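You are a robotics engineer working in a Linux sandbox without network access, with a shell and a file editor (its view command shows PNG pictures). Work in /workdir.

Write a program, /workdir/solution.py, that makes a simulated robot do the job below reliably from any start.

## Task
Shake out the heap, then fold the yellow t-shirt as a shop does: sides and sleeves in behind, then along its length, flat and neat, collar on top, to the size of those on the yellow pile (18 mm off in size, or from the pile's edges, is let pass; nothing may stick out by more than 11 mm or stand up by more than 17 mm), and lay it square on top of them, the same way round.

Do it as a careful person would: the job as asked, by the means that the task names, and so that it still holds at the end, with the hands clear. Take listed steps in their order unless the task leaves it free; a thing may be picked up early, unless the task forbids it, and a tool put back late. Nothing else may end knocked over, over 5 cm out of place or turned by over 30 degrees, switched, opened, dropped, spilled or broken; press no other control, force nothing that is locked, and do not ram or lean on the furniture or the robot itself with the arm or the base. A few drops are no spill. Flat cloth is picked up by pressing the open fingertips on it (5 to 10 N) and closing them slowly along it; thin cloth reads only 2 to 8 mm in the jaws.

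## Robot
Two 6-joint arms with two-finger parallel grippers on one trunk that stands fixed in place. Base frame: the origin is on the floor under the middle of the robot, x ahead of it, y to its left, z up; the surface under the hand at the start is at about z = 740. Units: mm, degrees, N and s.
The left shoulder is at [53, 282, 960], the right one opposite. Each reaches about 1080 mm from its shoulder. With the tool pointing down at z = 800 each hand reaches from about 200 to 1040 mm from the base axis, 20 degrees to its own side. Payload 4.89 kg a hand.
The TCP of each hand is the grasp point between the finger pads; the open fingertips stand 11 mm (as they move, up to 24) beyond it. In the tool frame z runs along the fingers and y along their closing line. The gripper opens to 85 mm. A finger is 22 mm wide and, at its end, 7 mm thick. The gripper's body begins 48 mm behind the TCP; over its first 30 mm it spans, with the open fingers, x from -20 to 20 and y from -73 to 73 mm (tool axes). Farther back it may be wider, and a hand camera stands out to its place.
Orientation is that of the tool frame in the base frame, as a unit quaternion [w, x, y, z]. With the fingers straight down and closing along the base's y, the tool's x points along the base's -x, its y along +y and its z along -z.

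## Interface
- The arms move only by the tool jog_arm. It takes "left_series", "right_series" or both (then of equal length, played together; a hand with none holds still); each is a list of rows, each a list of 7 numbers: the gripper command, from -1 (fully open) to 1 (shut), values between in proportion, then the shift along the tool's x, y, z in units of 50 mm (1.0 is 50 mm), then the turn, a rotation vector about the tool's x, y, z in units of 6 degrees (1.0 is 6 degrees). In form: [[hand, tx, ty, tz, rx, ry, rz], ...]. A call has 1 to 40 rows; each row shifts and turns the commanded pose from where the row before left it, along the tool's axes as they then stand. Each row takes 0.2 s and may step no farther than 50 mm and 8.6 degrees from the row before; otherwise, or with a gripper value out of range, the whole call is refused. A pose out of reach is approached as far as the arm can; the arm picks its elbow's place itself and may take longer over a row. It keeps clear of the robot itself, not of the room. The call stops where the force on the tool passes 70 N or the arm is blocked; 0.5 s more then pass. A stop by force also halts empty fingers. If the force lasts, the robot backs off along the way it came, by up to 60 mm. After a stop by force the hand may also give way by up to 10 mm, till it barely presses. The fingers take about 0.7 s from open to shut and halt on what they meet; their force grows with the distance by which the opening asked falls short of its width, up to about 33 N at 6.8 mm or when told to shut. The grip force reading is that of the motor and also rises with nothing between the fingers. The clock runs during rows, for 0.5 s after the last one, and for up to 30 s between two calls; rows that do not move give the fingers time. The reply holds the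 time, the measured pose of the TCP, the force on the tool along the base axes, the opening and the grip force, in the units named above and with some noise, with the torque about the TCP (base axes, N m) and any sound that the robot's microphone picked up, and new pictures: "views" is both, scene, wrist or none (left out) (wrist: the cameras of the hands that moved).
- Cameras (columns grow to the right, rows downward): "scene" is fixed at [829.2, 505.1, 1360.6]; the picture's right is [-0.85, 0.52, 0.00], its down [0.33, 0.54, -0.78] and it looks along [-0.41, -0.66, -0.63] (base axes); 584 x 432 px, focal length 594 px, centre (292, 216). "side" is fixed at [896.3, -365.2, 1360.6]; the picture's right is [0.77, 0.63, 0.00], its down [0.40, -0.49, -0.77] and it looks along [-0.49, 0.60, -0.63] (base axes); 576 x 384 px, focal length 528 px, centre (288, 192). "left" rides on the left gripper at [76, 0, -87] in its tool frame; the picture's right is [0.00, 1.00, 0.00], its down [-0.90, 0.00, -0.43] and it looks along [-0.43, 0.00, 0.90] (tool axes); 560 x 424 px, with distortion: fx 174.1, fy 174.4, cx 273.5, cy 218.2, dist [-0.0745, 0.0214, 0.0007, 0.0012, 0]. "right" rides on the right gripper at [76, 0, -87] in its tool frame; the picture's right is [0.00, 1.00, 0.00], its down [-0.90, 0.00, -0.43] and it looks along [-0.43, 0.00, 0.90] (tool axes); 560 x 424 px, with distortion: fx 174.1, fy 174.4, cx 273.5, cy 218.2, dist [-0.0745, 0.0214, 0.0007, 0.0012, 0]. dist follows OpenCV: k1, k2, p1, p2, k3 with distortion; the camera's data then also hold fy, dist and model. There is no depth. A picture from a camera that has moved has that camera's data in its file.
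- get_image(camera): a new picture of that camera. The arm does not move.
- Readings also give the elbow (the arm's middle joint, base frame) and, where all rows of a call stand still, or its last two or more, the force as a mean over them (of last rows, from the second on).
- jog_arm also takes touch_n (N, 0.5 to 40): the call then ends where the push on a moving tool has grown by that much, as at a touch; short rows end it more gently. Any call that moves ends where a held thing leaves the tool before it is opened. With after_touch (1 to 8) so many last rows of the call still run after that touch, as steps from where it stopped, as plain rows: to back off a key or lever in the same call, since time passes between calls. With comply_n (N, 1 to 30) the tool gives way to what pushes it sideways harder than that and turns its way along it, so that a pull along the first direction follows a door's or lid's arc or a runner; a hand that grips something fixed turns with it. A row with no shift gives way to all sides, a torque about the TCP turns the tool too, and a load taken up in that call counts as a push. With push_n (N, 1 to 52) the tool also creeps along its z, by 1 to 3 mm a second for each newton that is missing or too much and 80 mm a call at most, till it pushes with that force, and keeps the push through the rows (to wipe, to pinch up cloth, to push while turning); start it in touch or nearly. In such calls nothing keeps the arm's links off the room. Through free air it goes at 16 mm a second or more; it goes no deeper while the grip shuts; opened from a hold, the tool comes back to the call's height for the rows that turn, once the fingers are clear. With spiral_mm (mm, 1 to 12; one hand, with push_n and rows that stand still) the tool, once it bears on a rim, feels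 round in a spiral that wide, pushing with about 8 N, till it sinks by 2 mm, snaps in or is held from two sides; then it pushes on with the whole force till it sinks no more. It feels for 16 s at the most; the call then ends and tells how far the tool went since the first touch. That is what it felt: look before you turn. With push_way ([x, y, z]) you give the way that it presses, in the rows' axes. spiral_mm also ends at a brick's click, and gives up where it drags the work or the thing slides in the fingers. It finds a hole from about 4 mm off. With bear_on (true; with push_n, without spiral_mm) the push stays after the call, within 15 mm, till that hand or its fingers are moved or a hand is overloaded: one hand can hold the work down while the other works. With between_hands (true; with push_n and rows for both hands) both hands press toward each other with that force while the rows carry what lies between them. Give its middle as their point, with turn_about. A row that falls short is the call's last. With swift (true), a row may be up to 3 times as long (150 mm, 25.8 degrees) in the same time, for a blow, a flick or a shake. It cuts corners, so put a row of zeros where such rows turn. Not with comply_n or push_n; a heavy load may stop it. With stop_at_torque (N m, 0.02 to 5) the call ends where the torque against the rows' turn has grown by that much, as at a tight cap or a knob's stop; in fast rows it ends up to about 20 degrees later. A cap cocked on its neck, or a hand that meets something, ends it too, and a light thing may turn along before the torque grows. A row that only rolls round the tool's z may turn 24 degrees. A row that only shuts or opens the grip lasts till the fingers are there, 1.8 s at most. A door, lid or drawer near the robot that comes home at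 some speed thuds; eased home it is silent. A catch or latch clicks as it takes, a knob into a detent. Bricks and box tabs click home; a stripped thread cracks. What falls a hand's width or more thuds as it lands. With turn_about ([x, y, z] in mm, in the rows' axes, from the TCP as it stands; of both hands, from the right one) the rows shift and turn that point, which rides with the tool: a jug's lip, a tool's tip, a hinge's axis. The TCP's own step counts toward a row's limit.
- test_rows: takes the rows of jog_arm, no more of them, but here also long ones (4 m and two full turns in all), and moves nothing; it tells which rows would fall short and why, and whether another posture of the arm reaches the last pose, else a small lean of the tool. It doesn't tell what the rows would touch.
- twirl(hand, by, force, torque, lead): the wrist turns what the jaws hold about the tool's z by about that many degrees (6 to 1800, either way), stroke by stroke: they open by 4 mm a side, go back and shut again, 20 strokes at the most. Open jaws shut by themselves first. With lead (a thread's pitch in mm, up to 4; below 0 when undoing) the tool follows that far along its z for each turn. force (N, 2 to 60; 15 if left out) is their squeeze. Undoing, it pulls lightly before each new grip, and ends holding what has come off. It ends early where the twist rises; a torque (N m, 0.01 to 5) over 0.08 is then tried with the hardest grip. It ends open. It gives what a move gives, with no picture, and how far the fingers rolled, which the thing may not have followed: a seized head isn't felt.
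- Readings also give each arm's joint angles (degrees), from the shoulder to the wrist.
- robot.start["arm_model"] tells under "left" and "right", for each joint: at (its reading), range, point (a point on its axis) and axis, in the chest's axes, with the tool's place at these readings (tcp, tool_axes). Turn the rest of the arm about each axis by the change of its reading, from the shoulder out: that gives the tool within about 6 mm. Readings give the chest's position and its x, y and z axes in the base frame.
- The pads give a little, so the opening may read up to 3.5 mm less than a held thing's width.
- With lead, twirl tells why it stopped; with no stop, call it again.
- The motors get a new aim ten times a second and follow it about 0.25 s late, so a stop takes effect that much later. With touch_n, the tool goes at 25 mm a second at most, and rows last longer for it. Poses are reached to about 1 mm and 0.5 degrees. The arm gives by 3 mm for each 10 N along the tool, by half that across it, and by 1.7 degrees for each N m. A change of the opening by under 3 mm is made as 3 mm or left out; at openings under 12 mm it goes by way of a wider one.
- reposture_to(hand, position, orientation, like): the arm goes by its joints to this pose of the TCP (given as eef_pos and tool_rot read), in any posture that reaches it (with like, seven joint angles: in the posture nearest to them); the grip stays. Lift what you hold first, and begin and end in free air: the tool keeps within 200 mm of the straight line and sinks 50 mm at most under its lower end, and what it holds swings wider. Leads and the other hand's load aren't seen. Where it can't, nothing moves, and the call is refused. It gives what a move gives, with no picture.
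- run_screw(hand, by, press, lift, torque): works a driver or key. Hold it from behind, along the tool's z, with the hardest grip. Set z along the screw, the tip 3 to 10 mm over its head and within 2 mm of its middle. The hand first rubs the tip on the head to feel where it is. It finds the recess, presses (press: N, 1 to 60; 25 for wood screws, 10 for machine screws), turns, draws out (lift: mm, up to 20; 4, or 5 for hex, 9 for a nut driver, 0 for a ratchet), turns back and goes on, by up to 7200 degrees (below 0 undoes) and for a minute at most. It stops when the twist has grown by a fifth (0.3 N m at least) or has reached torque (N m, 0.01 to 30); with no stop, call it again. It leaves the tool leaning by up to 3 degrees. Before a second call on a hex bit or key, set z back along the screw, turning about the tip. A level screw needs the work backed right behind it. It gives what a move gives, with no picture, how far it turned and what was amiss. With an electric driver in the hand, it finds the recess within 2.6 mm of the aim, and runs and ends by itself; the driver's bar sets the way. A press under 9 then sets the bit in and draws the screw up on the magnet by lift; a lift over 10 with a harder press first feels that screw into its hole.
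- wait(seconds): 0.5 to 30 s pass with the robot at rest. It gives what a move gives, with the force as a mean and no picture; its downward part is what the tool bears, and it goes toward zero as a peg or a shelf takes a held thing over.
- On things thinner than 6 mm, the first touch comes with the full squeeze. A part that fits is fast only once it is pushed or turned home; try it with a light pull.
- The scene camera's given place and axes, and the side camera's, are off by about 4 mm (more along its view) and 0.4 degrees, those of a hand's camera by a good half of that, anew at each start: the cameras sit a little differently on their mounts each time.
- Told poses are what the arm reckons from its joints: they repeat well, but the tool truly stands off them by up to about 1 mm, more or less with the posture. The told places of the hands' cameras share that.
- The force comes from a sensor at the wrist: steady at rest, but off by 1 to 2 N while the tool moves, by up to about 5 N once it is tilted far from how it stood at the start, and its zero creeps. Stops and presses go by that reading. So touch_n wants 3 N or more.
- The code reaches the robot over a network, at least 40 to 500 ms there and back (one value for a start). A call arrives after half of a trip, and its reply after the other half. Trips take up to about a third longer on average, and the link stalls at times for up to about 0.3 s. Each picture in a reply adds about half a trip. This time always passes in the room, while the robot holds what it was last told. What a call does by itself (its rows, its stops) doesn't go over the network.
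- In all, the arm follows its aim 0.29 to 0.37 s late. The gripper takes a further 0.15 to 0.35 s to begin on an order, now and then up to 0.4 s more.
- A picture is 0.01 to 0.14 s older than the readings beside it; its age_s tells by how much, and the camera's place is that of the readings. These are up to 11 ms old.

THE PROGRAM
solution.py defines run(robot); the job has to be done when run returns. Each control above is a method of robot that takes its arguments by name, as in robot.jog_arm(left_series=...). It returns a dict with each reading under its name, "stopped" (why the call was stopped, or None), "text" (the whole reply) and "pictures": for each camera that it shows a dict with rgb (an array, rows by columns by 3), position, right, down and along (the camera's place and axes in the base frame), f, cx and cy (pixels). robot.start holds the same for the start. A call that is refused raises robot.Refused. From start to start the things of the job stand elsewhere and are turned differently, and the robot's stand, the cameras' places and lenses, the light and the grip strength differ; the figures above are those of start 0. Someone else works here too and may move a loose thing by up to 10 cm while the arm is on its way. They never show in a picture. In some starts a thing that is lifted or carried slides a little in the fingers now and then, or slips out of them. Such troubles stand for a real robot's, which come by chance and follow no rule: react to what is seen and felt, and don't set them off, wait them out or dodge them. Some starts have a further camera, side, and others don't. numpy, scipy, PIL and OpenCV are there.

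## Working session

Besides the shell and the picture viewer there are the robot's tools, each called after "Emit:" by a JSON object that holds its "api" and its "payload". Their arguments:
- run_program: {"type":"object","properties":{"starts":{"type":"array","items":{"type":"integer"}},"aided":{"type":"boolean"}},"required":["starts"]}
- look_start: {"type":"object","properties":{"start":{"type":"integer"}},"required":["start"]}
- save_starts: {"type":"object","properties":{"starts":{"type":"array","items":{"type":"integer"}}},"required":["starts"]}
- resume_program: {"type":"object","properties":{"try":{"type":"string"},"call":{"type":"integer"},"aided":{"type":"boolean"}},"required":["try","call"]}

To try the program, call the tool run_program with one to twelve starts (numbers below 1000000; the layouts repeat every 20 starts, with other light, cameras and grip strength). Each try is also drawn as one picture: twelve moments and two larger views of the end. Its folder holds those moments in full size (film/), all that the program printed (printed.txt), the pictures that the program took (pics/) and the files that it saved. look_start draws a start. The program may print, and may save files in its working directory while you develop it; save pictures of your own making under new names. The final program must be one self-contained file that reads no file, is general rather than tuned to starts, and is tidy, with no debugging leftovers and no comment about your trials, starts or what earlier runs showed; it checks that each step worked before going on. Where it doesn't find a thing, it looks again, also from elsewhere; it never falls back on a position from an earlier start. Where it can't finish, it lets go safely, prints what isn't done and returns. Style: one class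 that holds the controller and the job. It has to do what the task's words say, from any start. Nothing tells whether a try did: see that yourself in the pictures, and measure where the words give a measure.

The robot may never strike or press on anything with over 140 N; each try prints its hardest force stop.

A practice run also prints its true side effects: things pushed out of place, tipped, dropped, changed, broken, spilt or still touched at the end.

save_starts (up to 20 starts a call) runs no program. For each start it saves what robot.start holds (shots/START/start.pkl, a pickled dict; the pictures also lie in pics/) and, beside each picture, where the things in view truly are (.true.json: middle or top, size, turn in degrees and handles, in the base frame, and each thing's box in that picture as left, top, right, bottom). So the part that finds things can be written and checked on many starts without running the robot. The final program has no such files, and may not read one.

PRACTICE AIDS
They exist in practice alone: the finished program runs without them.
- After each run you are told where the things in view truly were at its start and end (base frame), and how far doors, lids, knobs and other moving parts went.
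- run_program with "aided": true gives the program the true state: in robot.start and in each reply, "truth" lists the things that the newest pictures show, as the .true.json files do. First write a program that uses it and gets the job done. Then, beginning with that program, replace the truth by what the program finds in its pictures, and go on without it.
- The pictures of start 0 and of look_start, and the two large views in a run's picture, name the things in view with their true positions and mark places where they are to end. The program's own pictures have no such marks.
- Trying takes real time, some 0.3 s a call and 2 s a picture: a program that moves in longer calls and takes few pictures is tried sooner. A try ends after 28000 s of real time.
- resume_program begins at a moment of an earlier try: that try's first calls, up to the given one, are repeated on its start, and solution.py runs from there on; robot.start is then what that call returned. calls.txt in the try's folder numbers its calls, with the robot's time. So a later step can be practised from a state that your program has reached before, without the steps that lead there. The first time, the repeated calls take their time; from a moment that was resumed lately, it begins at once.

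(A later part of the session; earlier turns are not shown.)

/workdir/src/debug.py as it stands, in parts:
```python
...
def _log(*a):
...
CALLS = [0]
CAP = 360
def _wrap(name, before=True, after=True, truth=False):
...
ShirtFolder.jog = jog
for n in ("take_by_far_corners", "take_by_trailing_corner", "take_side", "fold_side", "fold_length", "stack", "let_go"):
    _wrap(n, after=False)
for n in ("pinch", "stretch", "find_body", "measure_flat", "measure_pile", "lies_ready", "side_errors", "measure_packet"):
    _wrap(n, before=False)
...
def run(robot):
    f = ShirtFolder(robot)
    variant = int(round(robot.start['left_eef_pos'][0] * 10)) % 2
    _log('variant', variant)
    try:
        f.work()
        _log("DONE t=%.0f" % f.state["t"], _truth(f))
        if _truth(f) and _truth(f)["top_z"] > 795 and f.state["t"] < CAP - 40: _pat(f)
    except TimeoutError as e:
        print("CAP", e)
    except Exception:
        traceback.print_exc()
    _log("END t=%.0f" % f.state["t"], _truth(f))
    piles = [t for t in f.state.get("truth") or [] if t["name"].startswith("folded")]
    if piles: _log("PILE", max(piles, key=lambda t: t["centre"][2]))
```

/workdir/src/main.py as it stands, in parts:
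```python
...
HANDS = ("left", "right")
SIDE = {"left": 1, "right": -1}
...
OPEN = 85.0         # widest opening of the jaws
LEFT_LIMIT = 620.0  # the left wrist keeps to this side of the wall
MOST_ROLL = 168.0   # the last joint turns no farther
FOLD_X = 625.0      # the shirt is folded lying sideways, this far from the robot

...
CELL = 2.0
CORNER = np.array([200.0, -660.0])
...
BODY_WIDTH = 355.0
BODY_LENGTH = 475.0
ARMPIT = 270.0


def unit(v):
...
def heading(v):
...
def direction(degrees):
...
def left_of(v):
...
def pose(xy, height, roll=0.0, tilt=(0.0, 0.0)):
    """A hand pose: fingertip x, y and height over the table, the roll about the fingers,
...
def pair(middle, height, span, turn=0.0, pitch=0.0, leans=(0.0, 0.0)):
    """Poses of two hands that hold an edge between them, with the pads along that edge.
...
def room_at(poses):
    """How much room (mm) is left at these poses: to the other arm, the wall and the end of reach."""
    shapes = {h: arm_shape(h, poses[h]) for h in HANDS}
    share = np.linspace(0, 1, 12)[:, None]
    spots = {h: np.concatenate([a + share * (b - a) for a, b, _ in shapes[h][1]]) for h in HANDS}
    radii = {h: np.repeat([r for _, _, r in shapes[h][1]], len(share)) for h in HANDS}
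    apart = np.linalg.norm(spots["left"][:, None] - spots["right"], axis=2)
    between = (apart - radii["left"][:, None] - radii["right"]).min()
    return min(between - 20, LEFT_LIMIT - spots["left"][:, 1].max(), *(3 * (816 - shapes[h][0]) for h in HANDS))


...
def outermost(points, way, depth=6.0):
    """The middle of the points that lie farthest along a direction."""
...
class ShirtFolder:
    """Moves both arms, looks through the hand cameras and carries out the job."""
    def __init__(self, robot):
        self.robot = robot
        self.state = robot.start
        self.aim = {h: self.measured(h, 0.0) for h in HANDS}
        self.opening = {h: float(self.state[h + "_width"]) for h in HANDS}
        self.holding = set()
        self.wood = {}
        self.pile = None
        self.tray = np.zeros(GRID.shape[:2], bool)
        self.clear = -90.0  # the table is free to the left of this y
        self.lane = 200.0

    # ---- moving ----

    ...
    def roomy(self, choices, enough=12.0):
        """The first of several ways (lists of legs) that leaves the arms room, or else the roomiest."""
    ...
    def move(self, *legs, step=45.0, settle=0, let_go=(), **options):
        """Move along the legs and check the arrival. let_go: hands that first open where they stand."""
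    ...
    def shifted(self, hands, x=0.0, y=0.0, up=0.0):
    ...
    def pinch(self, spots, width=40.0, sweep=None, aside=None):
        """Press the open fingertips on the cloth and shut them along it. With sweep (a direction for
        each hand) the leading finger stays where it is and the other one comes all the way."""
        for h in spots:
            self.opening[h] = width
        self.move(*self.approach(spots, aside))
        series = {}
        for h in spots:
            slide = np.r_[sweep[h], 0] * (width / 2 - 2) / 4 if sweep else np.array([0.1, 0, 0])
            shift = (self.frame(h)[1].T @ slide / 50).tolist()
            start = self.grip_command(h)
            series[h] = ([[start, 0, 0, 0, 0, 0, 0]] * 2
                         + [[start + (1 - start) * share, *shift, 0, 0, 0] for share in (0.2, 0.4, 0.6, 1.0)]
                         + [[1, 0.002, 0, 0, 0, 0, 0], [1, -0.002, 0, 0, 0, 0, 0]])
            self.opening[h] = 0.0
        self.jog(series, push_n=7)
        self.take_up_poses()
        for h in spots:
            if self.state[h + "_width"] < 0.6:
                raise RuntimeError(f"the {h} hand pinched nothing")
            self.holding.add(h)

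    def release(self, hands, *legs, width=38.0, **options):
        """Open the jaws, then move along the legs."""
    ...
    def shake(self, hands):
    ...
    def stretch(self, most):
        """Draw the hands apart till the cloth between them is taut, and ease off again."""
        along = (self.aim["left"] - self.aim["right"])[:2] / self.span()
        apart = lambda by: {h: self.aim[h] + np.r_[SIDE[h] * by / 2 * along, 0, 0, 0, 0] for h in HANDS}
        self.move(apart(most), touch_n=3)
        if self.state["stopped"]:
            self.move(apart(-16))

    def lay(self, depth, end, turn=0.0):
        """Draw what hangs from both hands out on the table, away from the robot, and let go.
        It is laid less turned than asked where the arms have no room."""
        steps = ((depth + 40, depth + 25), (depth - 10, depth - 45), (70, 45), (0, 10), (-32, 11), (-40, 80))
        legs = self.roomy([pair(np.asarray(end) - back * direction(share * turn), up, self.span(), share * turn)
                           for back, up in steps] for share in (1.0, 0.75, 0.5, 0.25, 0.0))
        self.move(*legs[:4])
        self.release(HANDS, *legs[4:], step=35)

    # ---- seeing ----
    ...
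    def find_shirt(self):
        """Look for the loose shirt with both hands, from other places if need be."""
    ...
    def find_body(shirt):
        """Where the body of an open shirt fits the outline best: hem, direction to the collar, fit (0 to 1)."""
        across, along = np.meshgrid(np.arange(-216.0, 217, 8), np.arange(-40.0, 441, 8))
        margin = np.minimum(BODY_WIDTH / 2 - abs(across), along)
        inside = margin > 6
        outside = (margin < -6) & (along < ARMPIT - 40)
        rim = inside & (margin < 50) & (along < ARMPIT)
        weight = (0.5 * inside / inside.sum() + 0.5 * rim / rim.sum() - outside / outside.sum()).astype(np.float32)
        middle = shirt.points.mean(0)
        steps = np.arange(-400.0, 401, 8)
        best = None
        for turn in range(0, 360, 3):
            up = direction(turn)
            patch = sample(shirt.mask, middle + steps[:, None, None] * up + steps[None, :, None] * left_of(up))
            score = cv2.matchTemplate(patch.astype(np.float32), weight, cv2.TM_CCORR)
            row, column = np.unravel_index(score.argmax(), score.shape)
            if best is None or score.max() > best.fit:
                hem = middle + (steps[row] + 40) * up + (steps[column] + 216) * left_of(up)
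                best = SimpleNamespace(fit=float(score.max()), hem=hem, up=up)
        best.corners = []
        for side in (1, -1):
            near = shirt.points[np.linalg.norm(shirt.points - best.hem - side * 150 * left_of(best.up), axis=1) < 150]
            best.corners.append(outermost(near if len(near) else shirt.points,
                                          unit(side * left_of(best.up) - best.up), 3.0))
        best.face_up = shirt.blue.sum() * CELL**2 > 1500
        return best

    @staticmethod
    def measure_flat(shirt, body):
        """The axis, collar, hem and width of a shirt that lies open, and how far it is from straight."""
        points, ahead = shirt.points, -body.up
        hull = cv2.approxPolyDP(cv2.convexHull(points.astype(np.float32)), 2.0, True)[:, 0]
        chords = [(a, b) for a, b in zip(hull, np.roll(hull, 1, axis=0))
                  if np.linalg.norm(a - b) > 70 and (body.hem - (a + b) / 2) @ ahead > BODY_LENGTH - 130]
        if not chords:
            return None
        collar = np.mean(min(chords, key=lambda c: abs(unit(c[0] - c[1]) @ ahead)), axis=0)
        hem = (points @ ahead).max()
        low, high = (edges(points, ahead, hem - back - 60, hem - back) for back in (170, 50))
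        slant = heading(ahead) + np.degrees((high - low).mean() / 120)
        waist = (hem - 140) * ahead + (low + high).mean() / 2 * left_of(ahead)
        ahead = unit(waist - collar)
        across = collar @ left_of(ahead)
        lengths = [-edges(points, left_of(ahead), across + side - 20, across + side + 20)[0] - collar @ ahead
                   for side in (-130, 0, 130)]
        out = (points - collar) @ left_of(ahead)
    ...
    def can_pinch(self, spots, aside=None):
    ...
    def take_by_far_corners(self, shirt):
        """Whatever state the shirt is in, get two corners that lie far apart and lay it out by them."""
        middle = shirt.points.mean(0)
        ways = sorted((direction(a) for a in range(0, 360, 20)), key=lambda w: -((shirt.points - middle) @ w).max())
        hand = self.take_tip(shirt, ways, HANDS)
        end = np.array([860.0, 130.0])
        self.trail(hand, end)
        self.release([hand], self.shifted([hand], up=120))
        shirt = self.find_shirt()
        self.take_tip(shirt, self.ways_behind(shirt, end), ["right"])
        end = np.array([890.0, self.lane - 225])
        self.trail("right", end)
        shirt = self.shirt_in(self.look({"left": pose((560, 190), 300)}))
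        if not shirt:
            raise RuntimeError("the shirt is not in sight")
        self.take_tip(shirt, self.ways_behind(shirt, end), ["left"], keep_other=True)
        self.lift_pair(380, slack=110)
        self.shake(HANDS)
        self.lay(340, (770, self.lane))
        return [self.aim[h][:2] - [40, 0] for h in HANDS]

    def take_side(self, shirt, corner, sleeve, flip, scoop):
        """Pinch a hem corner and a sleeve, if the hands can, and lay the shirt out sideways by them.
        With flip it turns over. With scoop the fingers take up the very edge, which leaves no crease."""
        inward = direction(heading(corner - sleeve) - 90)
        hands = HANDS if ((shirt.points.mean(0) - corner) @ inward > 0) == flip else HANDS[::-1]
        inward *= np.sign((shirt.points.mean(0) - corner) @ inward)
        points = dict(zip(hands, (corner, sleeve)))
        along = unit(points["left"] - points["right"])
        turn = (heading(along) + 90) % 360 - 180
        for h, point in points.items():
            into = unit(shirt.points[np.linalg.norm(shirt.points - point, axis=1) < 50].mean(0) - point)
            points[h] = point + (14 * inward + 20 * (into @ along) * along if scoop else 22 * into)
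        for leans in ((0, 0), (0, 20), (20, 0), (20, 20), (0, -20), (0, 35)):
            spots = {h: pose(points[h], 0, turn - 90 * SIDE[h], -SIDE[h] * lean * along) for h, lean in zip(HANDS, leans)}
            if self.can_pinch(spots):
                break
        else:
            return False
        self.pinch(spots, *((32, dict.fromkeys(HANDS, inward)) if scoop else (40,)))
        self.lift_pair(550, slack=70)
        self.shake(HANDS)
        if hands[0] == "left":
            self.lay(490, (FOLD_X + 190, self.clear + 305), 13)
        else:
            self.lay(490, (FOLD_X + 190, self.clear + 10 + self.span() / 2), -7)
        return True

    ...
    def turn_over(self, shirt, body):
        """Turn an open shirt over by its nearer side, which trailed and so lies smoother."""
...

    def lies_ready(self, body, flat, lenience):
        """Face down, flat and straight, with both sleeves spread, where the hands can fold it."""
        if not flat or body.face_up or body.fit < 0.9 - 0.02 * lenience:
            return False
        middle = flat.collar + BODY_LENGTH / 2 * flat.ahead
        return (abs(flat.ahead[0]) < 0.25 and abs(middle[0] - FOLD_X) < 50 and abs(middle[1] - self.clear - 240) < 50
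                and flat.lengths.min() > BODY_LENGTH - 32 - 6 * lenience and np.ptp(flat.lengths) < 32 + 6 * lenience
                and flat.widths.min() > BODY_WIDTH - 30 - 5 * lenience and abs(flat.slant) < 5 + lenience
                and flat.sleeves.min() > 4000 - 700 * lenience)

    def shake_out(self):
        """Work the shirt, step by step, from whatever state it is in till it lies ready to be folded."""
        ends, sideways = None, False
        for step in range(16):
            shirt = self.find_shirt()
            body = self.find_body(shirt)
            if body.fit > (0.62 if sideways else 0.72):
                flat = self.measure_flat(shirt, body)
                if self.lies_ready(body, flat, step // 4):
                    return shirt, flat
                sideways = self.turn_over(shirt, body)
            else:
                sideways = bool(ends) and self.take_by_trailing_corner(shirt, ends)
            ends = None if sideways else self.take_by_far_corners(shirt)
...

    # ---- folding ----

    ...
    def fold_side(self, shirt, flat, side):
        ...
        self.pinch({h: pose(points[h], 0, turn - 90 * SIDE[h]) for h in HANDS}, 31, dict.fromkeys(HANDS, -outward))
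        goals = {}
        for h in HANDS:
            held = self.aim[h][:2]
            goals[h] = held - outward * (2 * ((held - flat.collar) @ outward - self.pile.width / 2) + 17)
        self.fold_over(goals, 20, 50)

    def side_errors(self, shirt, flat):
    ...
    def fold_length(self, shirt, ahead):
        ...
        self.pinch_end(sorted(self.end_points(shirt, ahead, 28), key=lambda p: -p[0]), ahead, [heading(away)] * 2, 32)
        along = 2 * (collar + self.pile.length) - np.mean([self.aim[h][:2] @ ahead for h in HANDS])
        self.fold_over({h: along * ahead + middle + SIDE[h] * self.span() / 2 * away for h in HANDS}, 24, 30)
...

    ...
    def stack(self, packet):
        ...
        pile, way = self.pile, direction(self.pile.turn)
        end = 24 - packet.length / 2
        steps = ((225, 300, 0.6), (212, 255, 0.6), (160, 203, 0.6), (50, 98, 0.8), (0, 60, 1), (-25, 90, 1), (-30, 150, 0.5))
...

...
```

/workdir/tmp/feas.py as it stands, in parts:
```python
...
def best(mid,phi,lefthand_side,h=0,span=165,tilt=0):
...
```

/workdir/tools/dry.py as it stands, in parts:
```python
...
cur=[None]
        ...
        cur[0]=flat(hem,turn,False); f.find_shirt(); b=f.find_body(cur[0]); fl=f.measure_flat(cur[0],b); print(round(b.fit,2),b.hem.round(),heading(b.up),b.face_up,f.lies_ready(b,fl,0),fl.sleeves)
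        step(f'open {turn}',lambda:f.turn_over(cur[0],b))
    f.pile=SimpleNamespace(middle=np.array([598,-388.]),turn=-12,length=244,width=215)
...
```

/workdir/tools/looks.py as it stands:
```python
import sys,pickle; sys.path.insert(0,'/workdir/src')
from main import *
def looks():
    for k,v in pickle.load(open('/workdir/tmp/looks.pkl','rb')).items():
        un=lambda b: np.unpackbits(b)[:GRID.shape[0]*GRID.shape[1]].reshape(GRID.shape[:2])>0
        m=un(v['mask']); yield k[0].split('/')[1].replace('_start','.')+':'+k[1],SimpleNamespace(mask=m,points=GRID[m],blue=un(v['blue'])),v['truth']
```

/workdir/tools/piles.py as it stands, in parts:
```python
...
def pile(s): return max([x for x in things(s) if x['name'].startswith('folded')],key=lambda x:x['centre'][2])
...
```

```bash
cd /workdir && cp src/main.py dev/main_v3.py && python3 - <<'EOF'
import re
s=open('src/main.py').read()
def rep(a,b):
    global s
    assert s.count(a)==1,(s.count(a),a)
    s=s.replace(a,b)
rep('''LEFT_LIMIT = 620.0  # the left wrist keeps to this side of the wall
''','''LEFT_LIMIT = 620.0  # the left wrist keeps to this side of the wall
SHELF = (700.0, 1465.0)  # the arms keep in front of this x or below this z
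''')
rep('''BODY_LENGTH = 475.0
ARMPIT = 270.0
''','''BODY_LENGTH = 475.0
ARMPIT = 270.0
SIDE_SPAN = 352.0  # from a hem corner to the tip of the sleeve
''')
rep('''to the other arm, the wall and the end of reach."""''','''to the other arm, the room and the end of reach."""''')
rep('''    return min(between - 20, LEFT_LIMIT - spots["left"][:, 1].max(), *(3 * (816 - shapes[h][0]) for h in HANDS))
''','''    shelf = min(((SHELF - spots[h][:, ::2]).max(axis=1) - radii[h]).min() for h in HANDS)
    return min(between - 20, shelf, LEFT_LIMIT - spots["left"][:, 1].max(), *(3 * (816 - shapes[h][0]) for h in HANDS))
''')
rep('''        for h in spots:
            if self.state[h + "_width"] < 0.6:
                raise RuntimeError(f"the {h} hand pinched nothing")
            self.holding.add(h)
''','''        if any(self.state[h + "_width"] < 0.6 for h in spots):
            self.release(list(spots), self.shifted(spots, up=120))
            raise RuntimeError("a hand pinched nothing")
        self.holding |= set(spots)
''')
rep('''        along = (self.aim["left"] - self.aim["right"])[:2] / self.span()
        apart =''','''        if most < 6:
            return
        along = (self.aim["left"] - self.aim["right"])[:2] / self.span()
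        apart =''')
rep('''        steps = ((depth + 40, depth + 25), (depth - 10, depth - 45), (70, 45), (0, 10), (-32, 11), (-40, 80))
''','''        steps = ((depth + 70, depth + 25), (depth + 25, depth - 50), (depth - 20, depth - 200 * self.steep - 95 * (1 - self.steep)),
                 (70, 45), (0, 10), (-32, 11), (-40, 80))
''')
rep('''        self.move(*legs[:4])
        self.release(HANDS, *legs[4:], step=35)
''','''        self.move(*legs[:5])
        self.release(HANDS, *legs[5:], step=35)
''')
rep('''        self.lane = 200.0
''','''        self.lane = 200.0
        self.steep = 1
''')
# body and its sides
rep('''        best.corners = []
        for side in (1, -1):
            near = shirt.points[np.linalg.norm(shirt.points - best.hem - side * 150 * left_of(best.up), axis=1) < 150]
            best.corners.append(outermost(near if len(near) else shirt.points,
                                          unit(side * left_of(best.up) - best.up), 3.0))
        best.face_up = shirt.blue.sum() * CELL**2 > 1500
        return best
''','''        best.face_up = shirt.blue.sum() * CELL**2 > 1500
        return best

    @staticmethod
    def find_sides(shirt, body):
        """The hem corner and the sleeve tip of each side, the nearer side first; None where tucked away."""
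        angle_at = lambda point: 360 * (np.linalg.norm(shirt.points - point, axis=1) < 70).sum() * CELL**2 / (np.pi * 70**2)
        top = shirt.points[(shirt.points - body.hem) @ body.up > ARMPIT + 20]
        sides = []
        for outward in sorted((left_of(body.up), -left_of(body.up)), key=lambda way: way[0]):
            due = body.hem + BODY_WIDTH / 2 * outward
            near = shirt.points[np.linalg.norm(shirt.points - due, axis=1) < 150]
            corner = outermost(near, unit(outward - body.up), 3.0) if len(near) else None
            sleeve = outermost(top, outward) if len(top) else None
            if corner is not None and (np.linalg.norm(corner - due) > 32 or angle_at(corner) > 125):
                corner = None
            if sleeve is not None and ((sleeve - body.hem) @ outward < 218 or angle_at(sleeve) > 145):
                sleeve = None
            sides.append((corner, sleeve))
        return sides
''')
a=s.index('    def take_side(self'); b=s.index('    def lies_ready(self')
s=s[:a]+'''    def take_pair(self, shirt, points, bites=(22, 22), scoop=None):
        """Pinch two corners of the cloth (the left hand's first), if the hands can. With scoop (the way
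        into the cloth) the fingers take up the very edge, which leaves no crease."""
        along = unit(points[0] - points[1])
        turn = (heading(along) + 90) % 360 - 180
        places = {}
        for h, point, bite in zip(HANDS, points, bites):
            into = unit(shirt.points[np.linalg.norm(shirt.points - point, axis=1) < 50].mean(0) - point)
            places[h] = point + (bite * into if scoop is None else 14 * scoop + 20 * (into @ along) * along)
        for leans in ((0, 0), (0, 20), (20, 0), (20, 20), (0, -20), (0, 35)):
            spots = {h: pose(places[h], 0, turn - 90 * SIDE[h], -SIDE[h] * lean * along) for h, lean in zip(HANDS, leans)}
            if self.can_pinch(spots):
                self.pinch(spots, *((40,) if scoop is None else (32, dict.fromkeys(HANDS, scoop))))
                return True
        return False

    def lift_pair(self, height, widest):
        """Lift what both hands hold till it hangs in front of the robot, stretch it and shake it."""
        span = self.span()
        middle = (self.aim["left"] + self.aim["right"])[:2] / 2
        turn = (heading(self.aim["left"] - self.aim["right"]) + 90) % 360 - 180
        goal = np.array([500.0, self.lane])
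        self.move(*self.roomy([self.shifted(HANDS, up=70)] + [
            pair(middle + share * (goal - middle), 70 + share**0.6 * 310, span, turn * (1 - share**lag))
            for share in (0.33, 0.67, 1.0)] + [pair(goal, height, span)] for lag in (2.0, 1.0, 0.5)))
        self.stretch(min(widest - span, 130))
        self.shake(HANDS)

    def lay_wide(self):
        """Lay the shirt out by two corners that lie far apart; returns where they end up."""
        self.lift_pair(380, 540)
        self.lay(340, (770, self.lane))
        return [self.aim[h][:2] - [40, 0] for h in HANDS]

    def take_side(self, shirt, corner, sleeve, flip, scoop=False, bite=22):
        """Lay the shirt out sideways by a hem corner and its sleeve, if the hands can take them.
        With flip it turns over."""
        inward = direction(heading(corner - sleeve) - 90)
        way = np.sign((shirt.points.mean(0) - corner) @ inward)
        order = 1 if (way > 0) == flip else -1
        if not self.take_pair(shirt, (corner, sleeve)[::order], (bite, 22)[::order], way * inward if scoop else None):
            return False
        self.lift_pair(550, SIDE_SPAN)
        if order > 0:
            self.lay(490, (FOLD_X + 190, self.clear + 305), 13)
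        else:
            self.lay(490, (FOLD_X + 190, self.clear + 10 + self.span() / 2), -11)
        return True

    def take_by_trailing_corner(self, shirt, ends):
        """From a shirt laid out by far corners, take the corner that trails and its neighbour."""
        tip = outermost(shirt.points, np.array([-1.0, 0.0]))
        ends = [outermost(shirt.points[np.linalg.norm(shirt.points - e, axis=1) < 120], unit([0.5, SIDE[h]]))
                for h, e in zip(HANDS, ends)]
        end = min(ends, key=lambda e: np.linalg.norm(e - tip))
        if (ends[0] + ends[1])[0] / 2 - tip[0] > 280:
            return self.take_side(shirt, end, tip, flip=True, bite=12)
        return self.take_side(shirt, tip, end, flip=True)

    def take_by_side(self, shirt, body, sides):
        """Lay an open shirt out anew by a side that shows whole, face down if that can be done.
        The nearer side trailed and so lies smoother."""
        whole = [(corner, sleeve) for corner, sleeve in sides if corner is not None and sleeve is not None]
        return any(self.take_side(shirt, *ends, flip=flip, scoop=body.fit > 0.85) for ends in whole for flip in (True, False))

    def take_by_sleeves(self, shirt, sides):
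        """Let the shirt hang from both sleeves, so that the hem falls free."""
        tips = [sleeve for _, sleeve in sides if sleeve is not None]
        tips.sort(key=lambda tip: -tip[1])
        return len(tips) == 2 and any(self.take_pair(shirt, tips[::order]) for order in (1, -1)) and self.lay_wide()

'''+s[b:]
rep('''        self.lift_pair(380, slack=110)
        self.shake(HANDS)
        self.lay(340, (770, self.lane))
        return [self.aim[h][:2] - [40, 0] for h in HANDS]
''','''        return self.lay_wide()
''')
rep("abs(flat.slant) < 5 + lenience","abs(flat.slant) < 7 + lenience")
a=s.index('        ends, sideways = None, False'); b=s.index('    # ---- folding')
s=s[:a]+'''        ends, turns = None, 0
        for step in range(20):
            shirt = self.find_shirt()
            body = self.find_body(shirt)
            if body.fit > (0.62 if turns else 0.72):
                flat = self.measure_flat(shirt, body)
                if self.lies_ready(body, flat, step // 4):
                    return shirt, flat
                sides = self.find_sides(shirt, body)
                if turns < 5 and body.fit > 0.72 and self.take_by_side(shirt, body, sides):
                    ends, turns = None, turns + 1
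                    continue
                ends = turns and self.take_by_sleeves(shirt, sides)
                if ends:
                    turns = 0
                    continue
            elif ends and self.take_by_trailing_corner(shirt, ends):
                ends, turns = None, 1
                continue
            ends, turns = self.take_by_far_corners(shirt), 0
        raise RuntimeError("the shirt would not lie flat")

'''+s[b:]
rep('''        goals = {}
        for h in HANDS:
            held = self.aim[h][:2]
            goals[h] = held - outward * (2 * ((held - flat.collar) @ outward - self.pile.width / 2) + 17)
''','''        goals = {}
        for h in HANDS:
            held = self.aim[h][:2]
            beyond = 6 if points[h] is sleeve else -2
            goals[h] = held - outward * (2 * ((held - flat.collar) @ outward - self.pile.width / 2) + beyond)
''')
rep("along = 2 * (collar + self.pile.length) - np.mean","along = 2 * (collar + self.pile.length - 4) - np.mean")
rep("end = 24 - packet.length / 2","end = 12 - packet.length / 2")
open('src/main.py','w').write(s)
d=open('src/debug.py').read()
d=d.replace('"take_side", "fold_side"','"take_side", "take_by_sleeves", "fold_side"').replace('"find_body", "measure_flat"','"find_body", "find_sides", "measure_flat"')
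d=d.replace("    _log('variant', variant)\n","    _log('variant', variant); f.steep = variant\n").replace("CAP = 360","CAP = 400")
open('src/debug.py','w').write(d)
EOF
cat > tools/sides_eval.py <<'EOF'
import sys; sys.path.insert(0,'/workdir/tools')
from looks import *
import collections
C=collections.Counter()
for name,s,tr in looks():
    b=ShirtFolder.find_body(s)
    if b.fit<0.62: continue
    oc=np.array(tr['own_corners'])[:,:2]
    sides=ShirtFolder.find_sides(s,b)
    for c,sl in sides:
        ec=None if c is None else np.linalg.norm(oc[:2]-c,axis=1).min()
        es=None if sl is None else np.linalg.norm(oc[2:]-sl,axis=1).min()
        band='hi' if b.fit>0.85 else 'mid' if b.fit>0.72 else 'lo'
        q=lambda e:'none' if e is None else 'ok' if e<45 else 'soso' if e<80 else 'bad'
        C[band,'corner',q(ec)]+=1; C[band,'sleeve',q(es)]+=1
        if ec is not None and es is not None: C[band,'side',q(max(ec,es))]+=1
for k in sorted(C): print(k,C[k])
EOF
python3 tools/sides_eval.py
```

```text
('hi', 'corner', 'none') 35
('hi', 'corner', 'ok') 100
('hi', 'corner', 'soso') 1
('hi', 'side', 'ok') 66
('hi', 'side', 'soso') 2
('hi', 'sleeve', 'none') 41
('hi', 'sleeve', 'ok') 92
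('hi', 'sleeve', 'soso') 3
('lo', 'corner', 'bad') 14
('lo', 'corner', 'none') 27
('lo', 'corner', 'ok') 5
('lo', 'corner', 'soso') 2
('lo', 'side', 'bad') 2
('lo', 'side', 'ok') 1
('lo', 'sleeve', 'bad') 2
('lo', 'sleeve', 'none') 45
('lo', 'sleeve', 'ok') 1
('mid', 'corner', 'bad') 15
('mid', 'corner', 'none') 59
('mid', 'corner', 'ok') 39
('mid', 'corner', 'soso') 11
('mid', 'side', 'bad') 5
('mid', 'side', 'ok') 16
('mid', 'side', 'soso') 6
('mid', 'sleeve', 'bad') 4
('mid', 'sleeve', 'none') 81
('mid', 'sleeve', 'ok') 35
('mid', 'sleeve', 'soso') 4
```

```bash
cd /workdir && cat > tools/decide.py <<'EOF'
import sys; sys.path.insert(0,'/workdir/tools')
from looks import *
import re
pat=sys.argv[1]; ims=[]
for name,s,tr in looks():
    if not re.search(pat,name): continue
    b=ShirtFolder.find_body(s)
    if b.fit<0.62: continue
    im=np.zeros(s.mask.shape+(3,),np.uint8); im[s.mask]=(0,170,200); im[s.blue]=(200,60,0)
    px=lambda p:tuple(int(v) for v in ((np.asarray(p)[:2]-CORNER)/CELL)[::-1])
    L=left_of(b.up); cv2.polylines(im,[np.array([px(b.hem+177*L+270*b.up),px(b.hem+177*L),px(b.hem-177*L),px(b.hem-177*L+270*b.up)])],False,(255,255,255),1)
    for i,p in enumerate(tr['own_corners']): cv2.drawMarker(im,px(p),(0,0,255) if i<2 else (255,0,255),cv2.MARKER_TILTED_CROSS,10,2)
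    for c,sl in ShirtFolder.find_sides(s,b):
        if c is not None: cv2.circle(im,px(c),8,(0,255,0),2)
        if sl is not None: cv2.circle(im,px(sl),8,(255,255,0),2)
    im=np.ascontiguousarray(im[50:370,250:600][::-1,::-1]); im=cv2.resize(im,None,fx=.62,fy=.62,interpolation=cv2.INTER_AREA)
    cv2.putText(im,f'{name} {b.fit:.2f}',(2,12),0,0.42,(255,255,255),1); ims.append(im)
while len(ims)%8: ims.append(ims[0]*0)
cv2.imwrite('/workdir/tmp/m.png',np.vstack([np.hstack(ims[i:i+8]) for i in range(0,len(ims),8)]))
EOF
python3 tools/decide.py '^020.*:0[3-7]'
```

```text
(no output)
```

View /workdir/tmp/m.png

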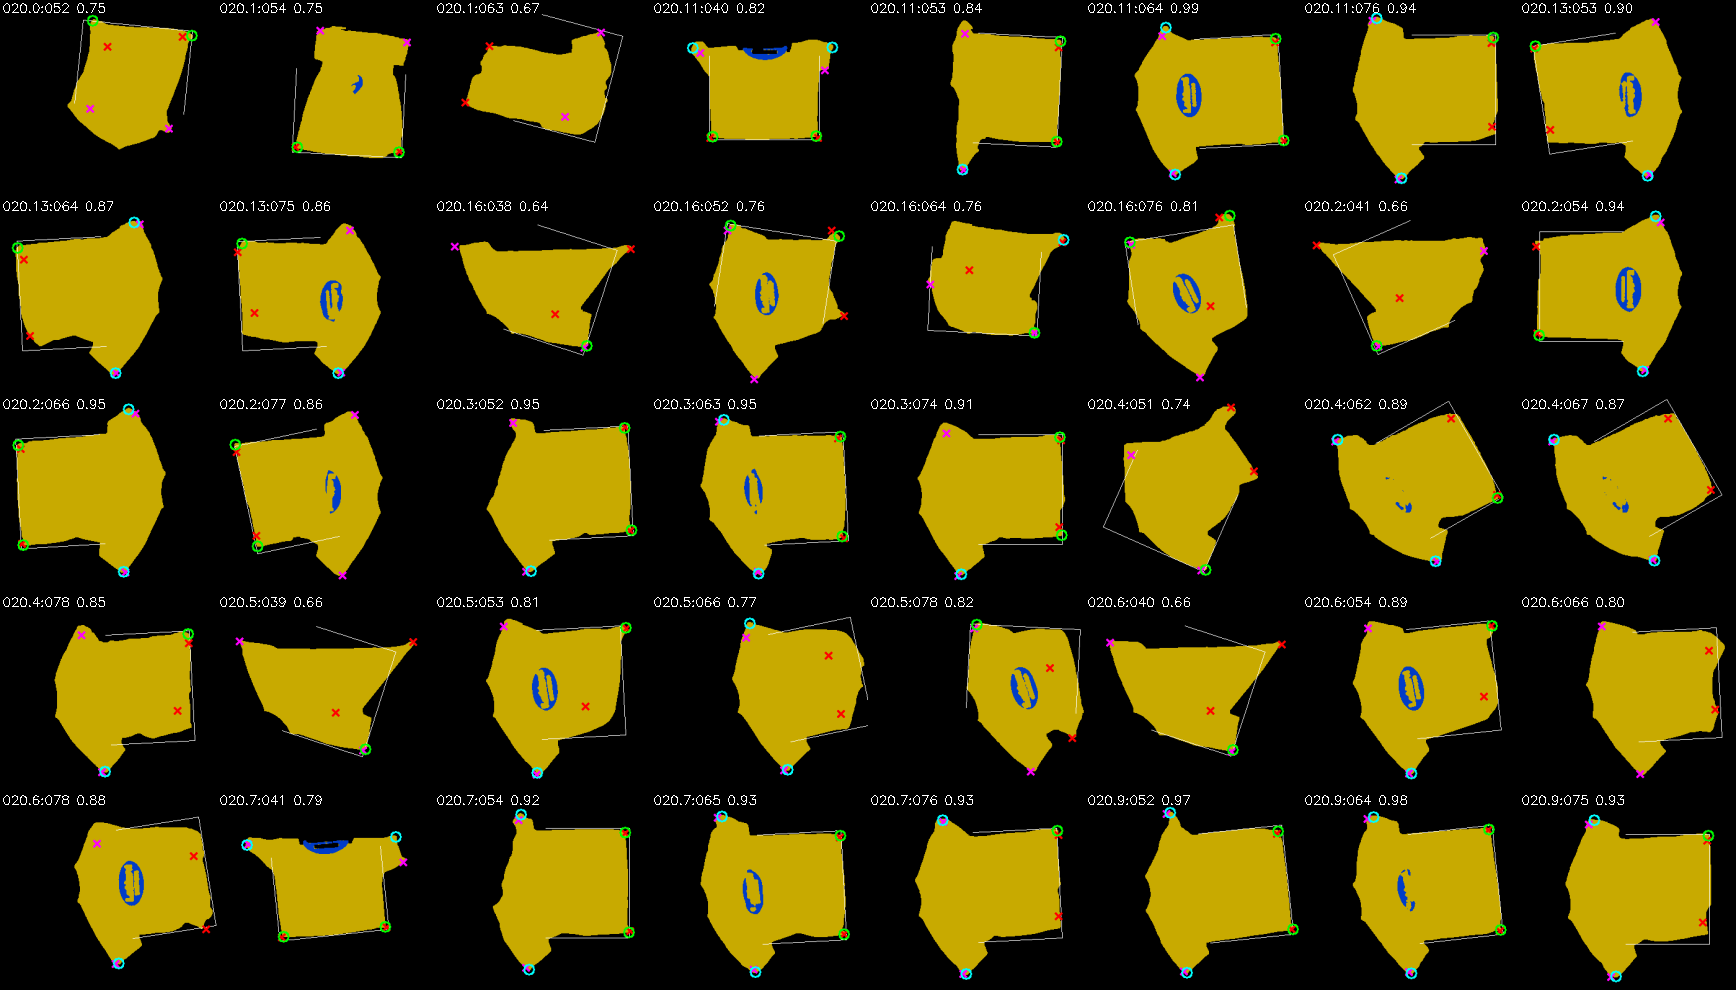

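```bash
cd /workdir && cat > tools/feat.py <<'EOF'
import sys; sys.path.insert(0,'/workdir/tools')
from looks import *
import pickle
R=[];S=[]
for name,s,tr in looks():
    b=ShirtFolder.find_body(s)
    if b.fit<0.72: continue
    oc=np.array(tr['own_corners'])[:,:2]
    ang=lambda p,r=70:360*(np.linalg.norm(s.points-p,axis=1)<r).sum()*4/(np.pi*r*r)
    top=s.points[(s.points-b.hem)@b.up>ARMPIT+20]
    if not len(top): continue
    tips=[outermost(top,k*left_of(b.up)) for k in (1,-1)]
    for k,t in zip((1,-1),tips):
        o=k*left_of(b.up); due=b.hem+177*o
        near=s.points[np.linalg.norm(s.points-due,axis=1)<150]; c=outermost(near,unit(o-b.up),3.)
        R.append((b.fit,np.linalg.norm(c-due),ang(c),np.linalg.norm(oc[:2]-c,axis=1).min()))
        S.append((b.fit,(t-b.hem)@o,ang(t),np.linalg.norm(tips[0]-tips[1]),(t-b.hem)@b.up,np.linalg.norm(oc[2:]-t,axis=1).min()))
R,S=np.array(R),np.array(S)
def rep(n,m,e): print(n,'take',m.sum(),'ok',(e[m]<45).sum(),'soso',((e[m]>=45)&(e[m]<80)).sum(),'bad',(e[m]>=80).sum(),'missed ok',(e[~m]<45).sum())
for f in (0.72,0.8):
  for d in (32,40,50):
    for a in (115,125,135): rep(f'corner f{f} d{d} a{a}',(R[:,0]>f)&(R[:,1]<d)&(R[:,2]<a),R[:,3])
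for o in (185,200,218):
    for a in (130,145):
        for w in (0,450): rep(f'sleeve o{o} a{a} w{w}',(S[:,1]>o)&(S[:,2]<a)&((S[:,3]>w)|(S[:,1]>235)),S[:,5])
EOF
python3 tools/feat.py
```

```text
corner f0.72 d32 a115 take 148 ok 125 soso 9 bad 14 missed ok 54
corner f0.72 d32 a125 take 166 ok 139 soso 12 bad 15 missed ok 40
corner f0.72 d32 a135 take 172 ok 144 soso 12 bad 16 missed ok 35
corner f0.72 d40 a115 take 167 ok 137 soso 14 bad 16 missed ok 42
corner f0.72 d40 a125 take 186 ok 151 soso 18 bad 17 missed ok 28
corner f0.72 d40 a135 take 194 ok 158 soso 18 bad 18 missed ok 21
corner f0.72 d50 a115 take 172 ok 139 soso 15 bad 18 missed ok 40
corner f0.72 d50 a125 take 195 ok 153 soso 22 bad 20 missed ok 26
corner f0.72 d50 a135 take 207 ok 161 soso 25 bad 21 missed ok 18
corner f0.8 d32 a115 take 118 ok 113 soso 3 bad 2 missed ok 66
corner f0.8 d32 a125 take 133 ok 126 soso 5 bad 2 missed ok 53
corner f0.8 d32 a135 take 137 ok 130 soso 5 bad 2 missed ok 49
corner f0.8 d40 a115 take 136 ok 125 soso 8 bad 3 missed ok 54
corner f0.8 d40 a125 take 152 ok 138 soso 11 bad 3 missed ok 41
corner f0.8 d40 a135 take 158 ok 144 soso 11 bad 3 missed ok 35
corner f0.8 d50 a115 take 139 ok 127 soso 9 bad 3 missed ok 52
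corner f0.8 d50 a125 take 157 ok 140 soso 14 bad 3 missed ok 39
corner f0.8 d50 a135 take 167 ok 147 soso 17 bad 3 missed ok 32
sleeve o185 a130 w0 take 175 ok 145 soso 20 bad 10 missed ok 41
sleeve o185 a130 w450 take 135 ok 123 soso 7 bad 5 missed ok 63
sleeve o185 a145 w0 take 197 ok 161 soso 25 bad 11 missed ok 25
sleeve o185 a145 w450 take 150 ok 136 soso 9 bad 5 missed ok 50
sleeve o200 a130 w0 take 164 ok 140 soso 17 bad 7 missed ok 46
sleeve o200 a130 w450 take 134 ok 122 soso 7 bad 5 missed ok 64
sleeve o200 a145 w0 take 181 ok 154 soso 20 bad 7 missed ok 32
sleeve o200 a145 w450 take 148 ok 134 soso 9 bad 5 missed ok 52
sleeve o218 a130 w0 take 126 ok 116 soso 6 bad 4 missed ok 70
sleeve o218 a130 w450 take 114 ok 106 soso 4 bad 4 missed ok 80
sleeve o218 a145 w0 take 138 ok 127 soso 7 bad 4 missed ok 59
sleeve o218 a145 w450 take 124 ok 116 soso 4 bad 4 missed ok 70
```

```bash
cd /workdir && sed -i 's/np.linalg.norm(corner - due) > 32 or angle_at(corner) > 125/np.linalg.norm(corner - due) > 40 or angle_at(corner) > 128/; s/@ outward < 218 or/@ outward < 198 or/' src/main.py && python3 - <<'EOF'
s=open('/workdir/tools/dry.py').read()
s=s.replace("step(f'open {turn}',lambda:f.turn_over(cur[0],b))","""sd=f.find_sides(cur[0],b); step(f'open {turn}',lambda:f.take_by_side(cur[0],b,sd)); f.find_shirt()
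        step(f'open far {turn}',lambda:f.take_by_side(cur[0],b,sd[1:])); f.find_shirt()
        print(step(f'sleeves {turn}',lambda:f.take_by_sleeves(cur[0],sd)))""")
open('/workdir/tools/dry.py','w').write(s)
EOF
time python3 tools/dry.py 2>&1 | cut -c1-200
```

```text
################ lane 185.0
== far
   65 s, cpu 1.4
== trail corner 1
     take_side {'flip': True, 'bite': 12} -> True
   23 s, cpu 0.6
== trail corner -1
     take_side {'flip': True, 'bite': 12} -> True
   23 s, cpu 0.5
1.0 [625. 401.] -90.00000000000001 False True [6044. 5920.]
== open -90
     take_side {'flip': True, 'scoop': True} -> True
   22 s, cpu 0.6
== open far -90
     take_side {'flip': True, 'scoop': True} -> False
     take_side {'flip': False, 'scoop': True} -> True
   23 s, cpu 0.6
== sleeves -90
   24 s, cpu 0.7
[array([770., 455.]), array([770., -85.])]
1.0 [625. -82.] 90.0 False True [6112. 6028.]
== open 90
     take_side {'flip': True, 'scoop': True} -> True
   22 s, cpu 0.5
== open far 90
     take_side {'flip': True, 'scoop': True} -> False
     take_side {'flip': False, 'scoop': True} -> True
   23 s, cpu 0.5
== sleeves 90
   23 s, cpu 0.7
[array([770., 455.]), array([770., -85.])]
1.0 [837. 185.] 180.0 False False [6028. 5984.]
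== open 180
     take_side {'flip': True, 'scoop': True} -> True
   27 s, cpu 0.6
== open far 180
     take_side {'flip': True, 'scoop': True} -> False
     take_side {'flip': False, 'scoop': True} -> False
   0 s, cpu 0.0
== sleeves 180
   20 s, cpu 0.4
[array([770., 455.]), array([770., -85.])]
1.0 [368. 185.] 0.0 False False [5976. 6056.]
== open 0
     take_side {'flip': True, 'scoop': True} -> True
   25 s, cpu 0.5
== open far 0
     take_side {'flip': True, 'scoop': True} -> True
   26 s, cpu 0.6
== sleeves 0
   20 s, cpu 0.4
[array([770., 455.]), array([770., -85.])]
#### fold (600, 410) -82
== sides
   34 s, cpu 0.9
== length
   14 s, cpu 0.4
== stack 16
   28 s, cpu 1.0
== stack 11
  room -17 {'left': [278.0, -297.0, 150.0, -74.0, 7.0, -24.0], 'right': [323.0, -453.0, 150.0, 106.0, 0.0, 0.0]}
   29 s, cpu 1.1
#### fold (660, 410) -98
== sides
   34 s, cpu 0.9
== length
  room 18 {'left': [676.0, -49.0, 24.0, -9.0, -16.0, 33.0], 'right': [517.0, -25.0, 24.0, -9.0, 29.0, 26.0]}
   14 s, cpu 0.8
== stack 16
   28 s, cpu 0.7
== stack 11
  room -17 {'left': [278.0, -297.0, 150.0, -74.0, 7.0, -24.0], 'right': [322.0, -453.0, 150.0, 106.0, 0.0, 0.0]}
   28 s, cpu 0.9
#### fold (600, -80) 82
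== sides
   34 s, cpu 0.6
== length
  room 15 {'left': [748.0, 391.0, 124.0, -9.0, -23.0, 14.0], 'right': [589.0, 415.0, 124.0, -9.0, 26.0, 6.0]}
   14 s, cpu 0.8
== stack 16
  room -2 {'left': [600.0, 141.0, 310.0, -90.0, 0.0, -0.0], 'right': [600.0, -21.0, 310.0, 90.0, 0.0, -0.0]}
   28 s, cpu 0.8
== stack 11
  room -2 {'left': [600.0, 141.0, 310.0, -90.0, 0.0, -0.0], 'right': [600.0, -21.0, 310.0, 90.0, 0.0, -0.0]}
  room -17 {'left': [278.0, -297.0, 150.0, -74.0, 7.0, -24.0], 'right': [322.0, -453.0, 150.0, 106.0, 0.0, 0.0]}
   30 s, cpu 1.0
#### fold (660, -80) 98
== sides
   34 s, cpu 0.7
== length
   14 s, cpu 0.6
== stack 16
   27 s, cpu 0.7
== stack 11
  room -17 {'left': [278.0, -297.0, 150.0, -74.0, 7.0, -24.0], 'right': [323.0, -453.0, 150.0, 106.0, 0.0, 0.0]}
   29 s, cpu 0.8
################ lane 230.0
== far
   65 s, cpu 1.5
== trail corner 1
     take_side {'flip': True, 'bite': 12} -> True
   23 s, cpu 0.7
== trail corner -1
     take_side {'flip': True, 'bite': 12} -> True
   23 s, cpu 0.5
1.0 [625. 473.] -90.00000000000001 False True [6044. 5920.]
== open -90
     take_side {'flip': True, 'scoop': True} -> True
   22 s, cpu 0.6
== open far -90
     take_side {'flip': True, 'scoop': True} -> False
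     take_side {'flip': False, 'scoop': True} -> True
   23 s, cpu 0.8
== sleeves -90
   24 s, cpu 0.7
[array([770., 500.]), array([770., -40.])]
1.0 [625. -10.] 90.0 False True [6112. 6028.]
== open 90
     take_side {'flip': True, 'scoop': True} -> True
   22 s, cpu 0.6
== open far 90
     take_side {'flip': True, 'scoop': True} -> False
     take_side {'flip': False, 'scoop': True} -> True
   23 s, cpu 0.6
== sleeves 90
   0 s, cpu 0.0
False
1.0 [837. 230.] 180.0 False False [6056. 6104.]
== open 180
     take_side {'flip': True, 'scoop': True} -> True
   27 s, cpu 0.7
== open far 180
     take_side {'flip': True, 'scoop': True} -> False
     take_side {'flip': False, 'scoop': True} -> False
   0 s, cpu 0.0
== sleeves 180
   20 s, cpu 0.4
[array([770., 500.]), array([770., -40.])]
1.0 [368. 230.] 0.0 False False [6092. 6084.]
== open 0
     take_side {'flip': True, 'scoop': True} -> False
     take_side {'flip': False, 'scoop': True} -> False
     take_side {'flip': True, 'scoop': True} -> True
   26 s, cpu 0.8
== open far 0
     take_side {'flip': True, 'scoop': True} -> True
   26 s, cpu 0.8
== sleeves 0
   20 s, cpu 0.4
[array([770., 500.]), array([770., -40.])]
#### fold (600, 482) -82
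== sides
   33 s, cpu 1.0
== length
   14 s, cpu 0.4
== stack 14
   27 s, cpu 0.8
#### fold (660, 482) -98
== sides
   34 s, cpu 0.8
== length
  room 20 {'left': [676.0, 23.0, 24.0, -9.0, -16.0, 33.0], 'right': [517.0, 47.0, 24.0, -9.0, 35.0, 25.0]}
   14 s, cpu 0.8
== stack 14
   27 s, cpu 0.7
#### fold (600, -8) 82
== sides
   34 s, cpu 0.6
== length
  room 6 {'left': [743.0, 427.0, 24.0, -9.0, -23.0, 14.0], 'right': [584.0, 451.0, 24.0, -9.0, 26.0, 6.0]}
   14 s, cpu 1.0
== stack 14
  room -1 {'left': [600.0, 141.0, 310.0, -90.0, 0.0, -0.0], 'right': [600.0, -21.0, 310.0, 90.0, 0.0, -0.0]}
   27 s, cpu 0.8
#### fold (660, -8) 98
== sides
   34 s, cpu 0.7
== length
   14 s, cpu 0.7
== stack 14
   27 s, cpu 0.5
real	0m46.673s
user	0m43.409s
sys	0m0.092s
```

```bash
cd /workdir && cat src/main.py src/debug.py > solution.py && python3 -c "import ast;ast.parse(open('solution.py').read())"
```

```text
(no output)
```

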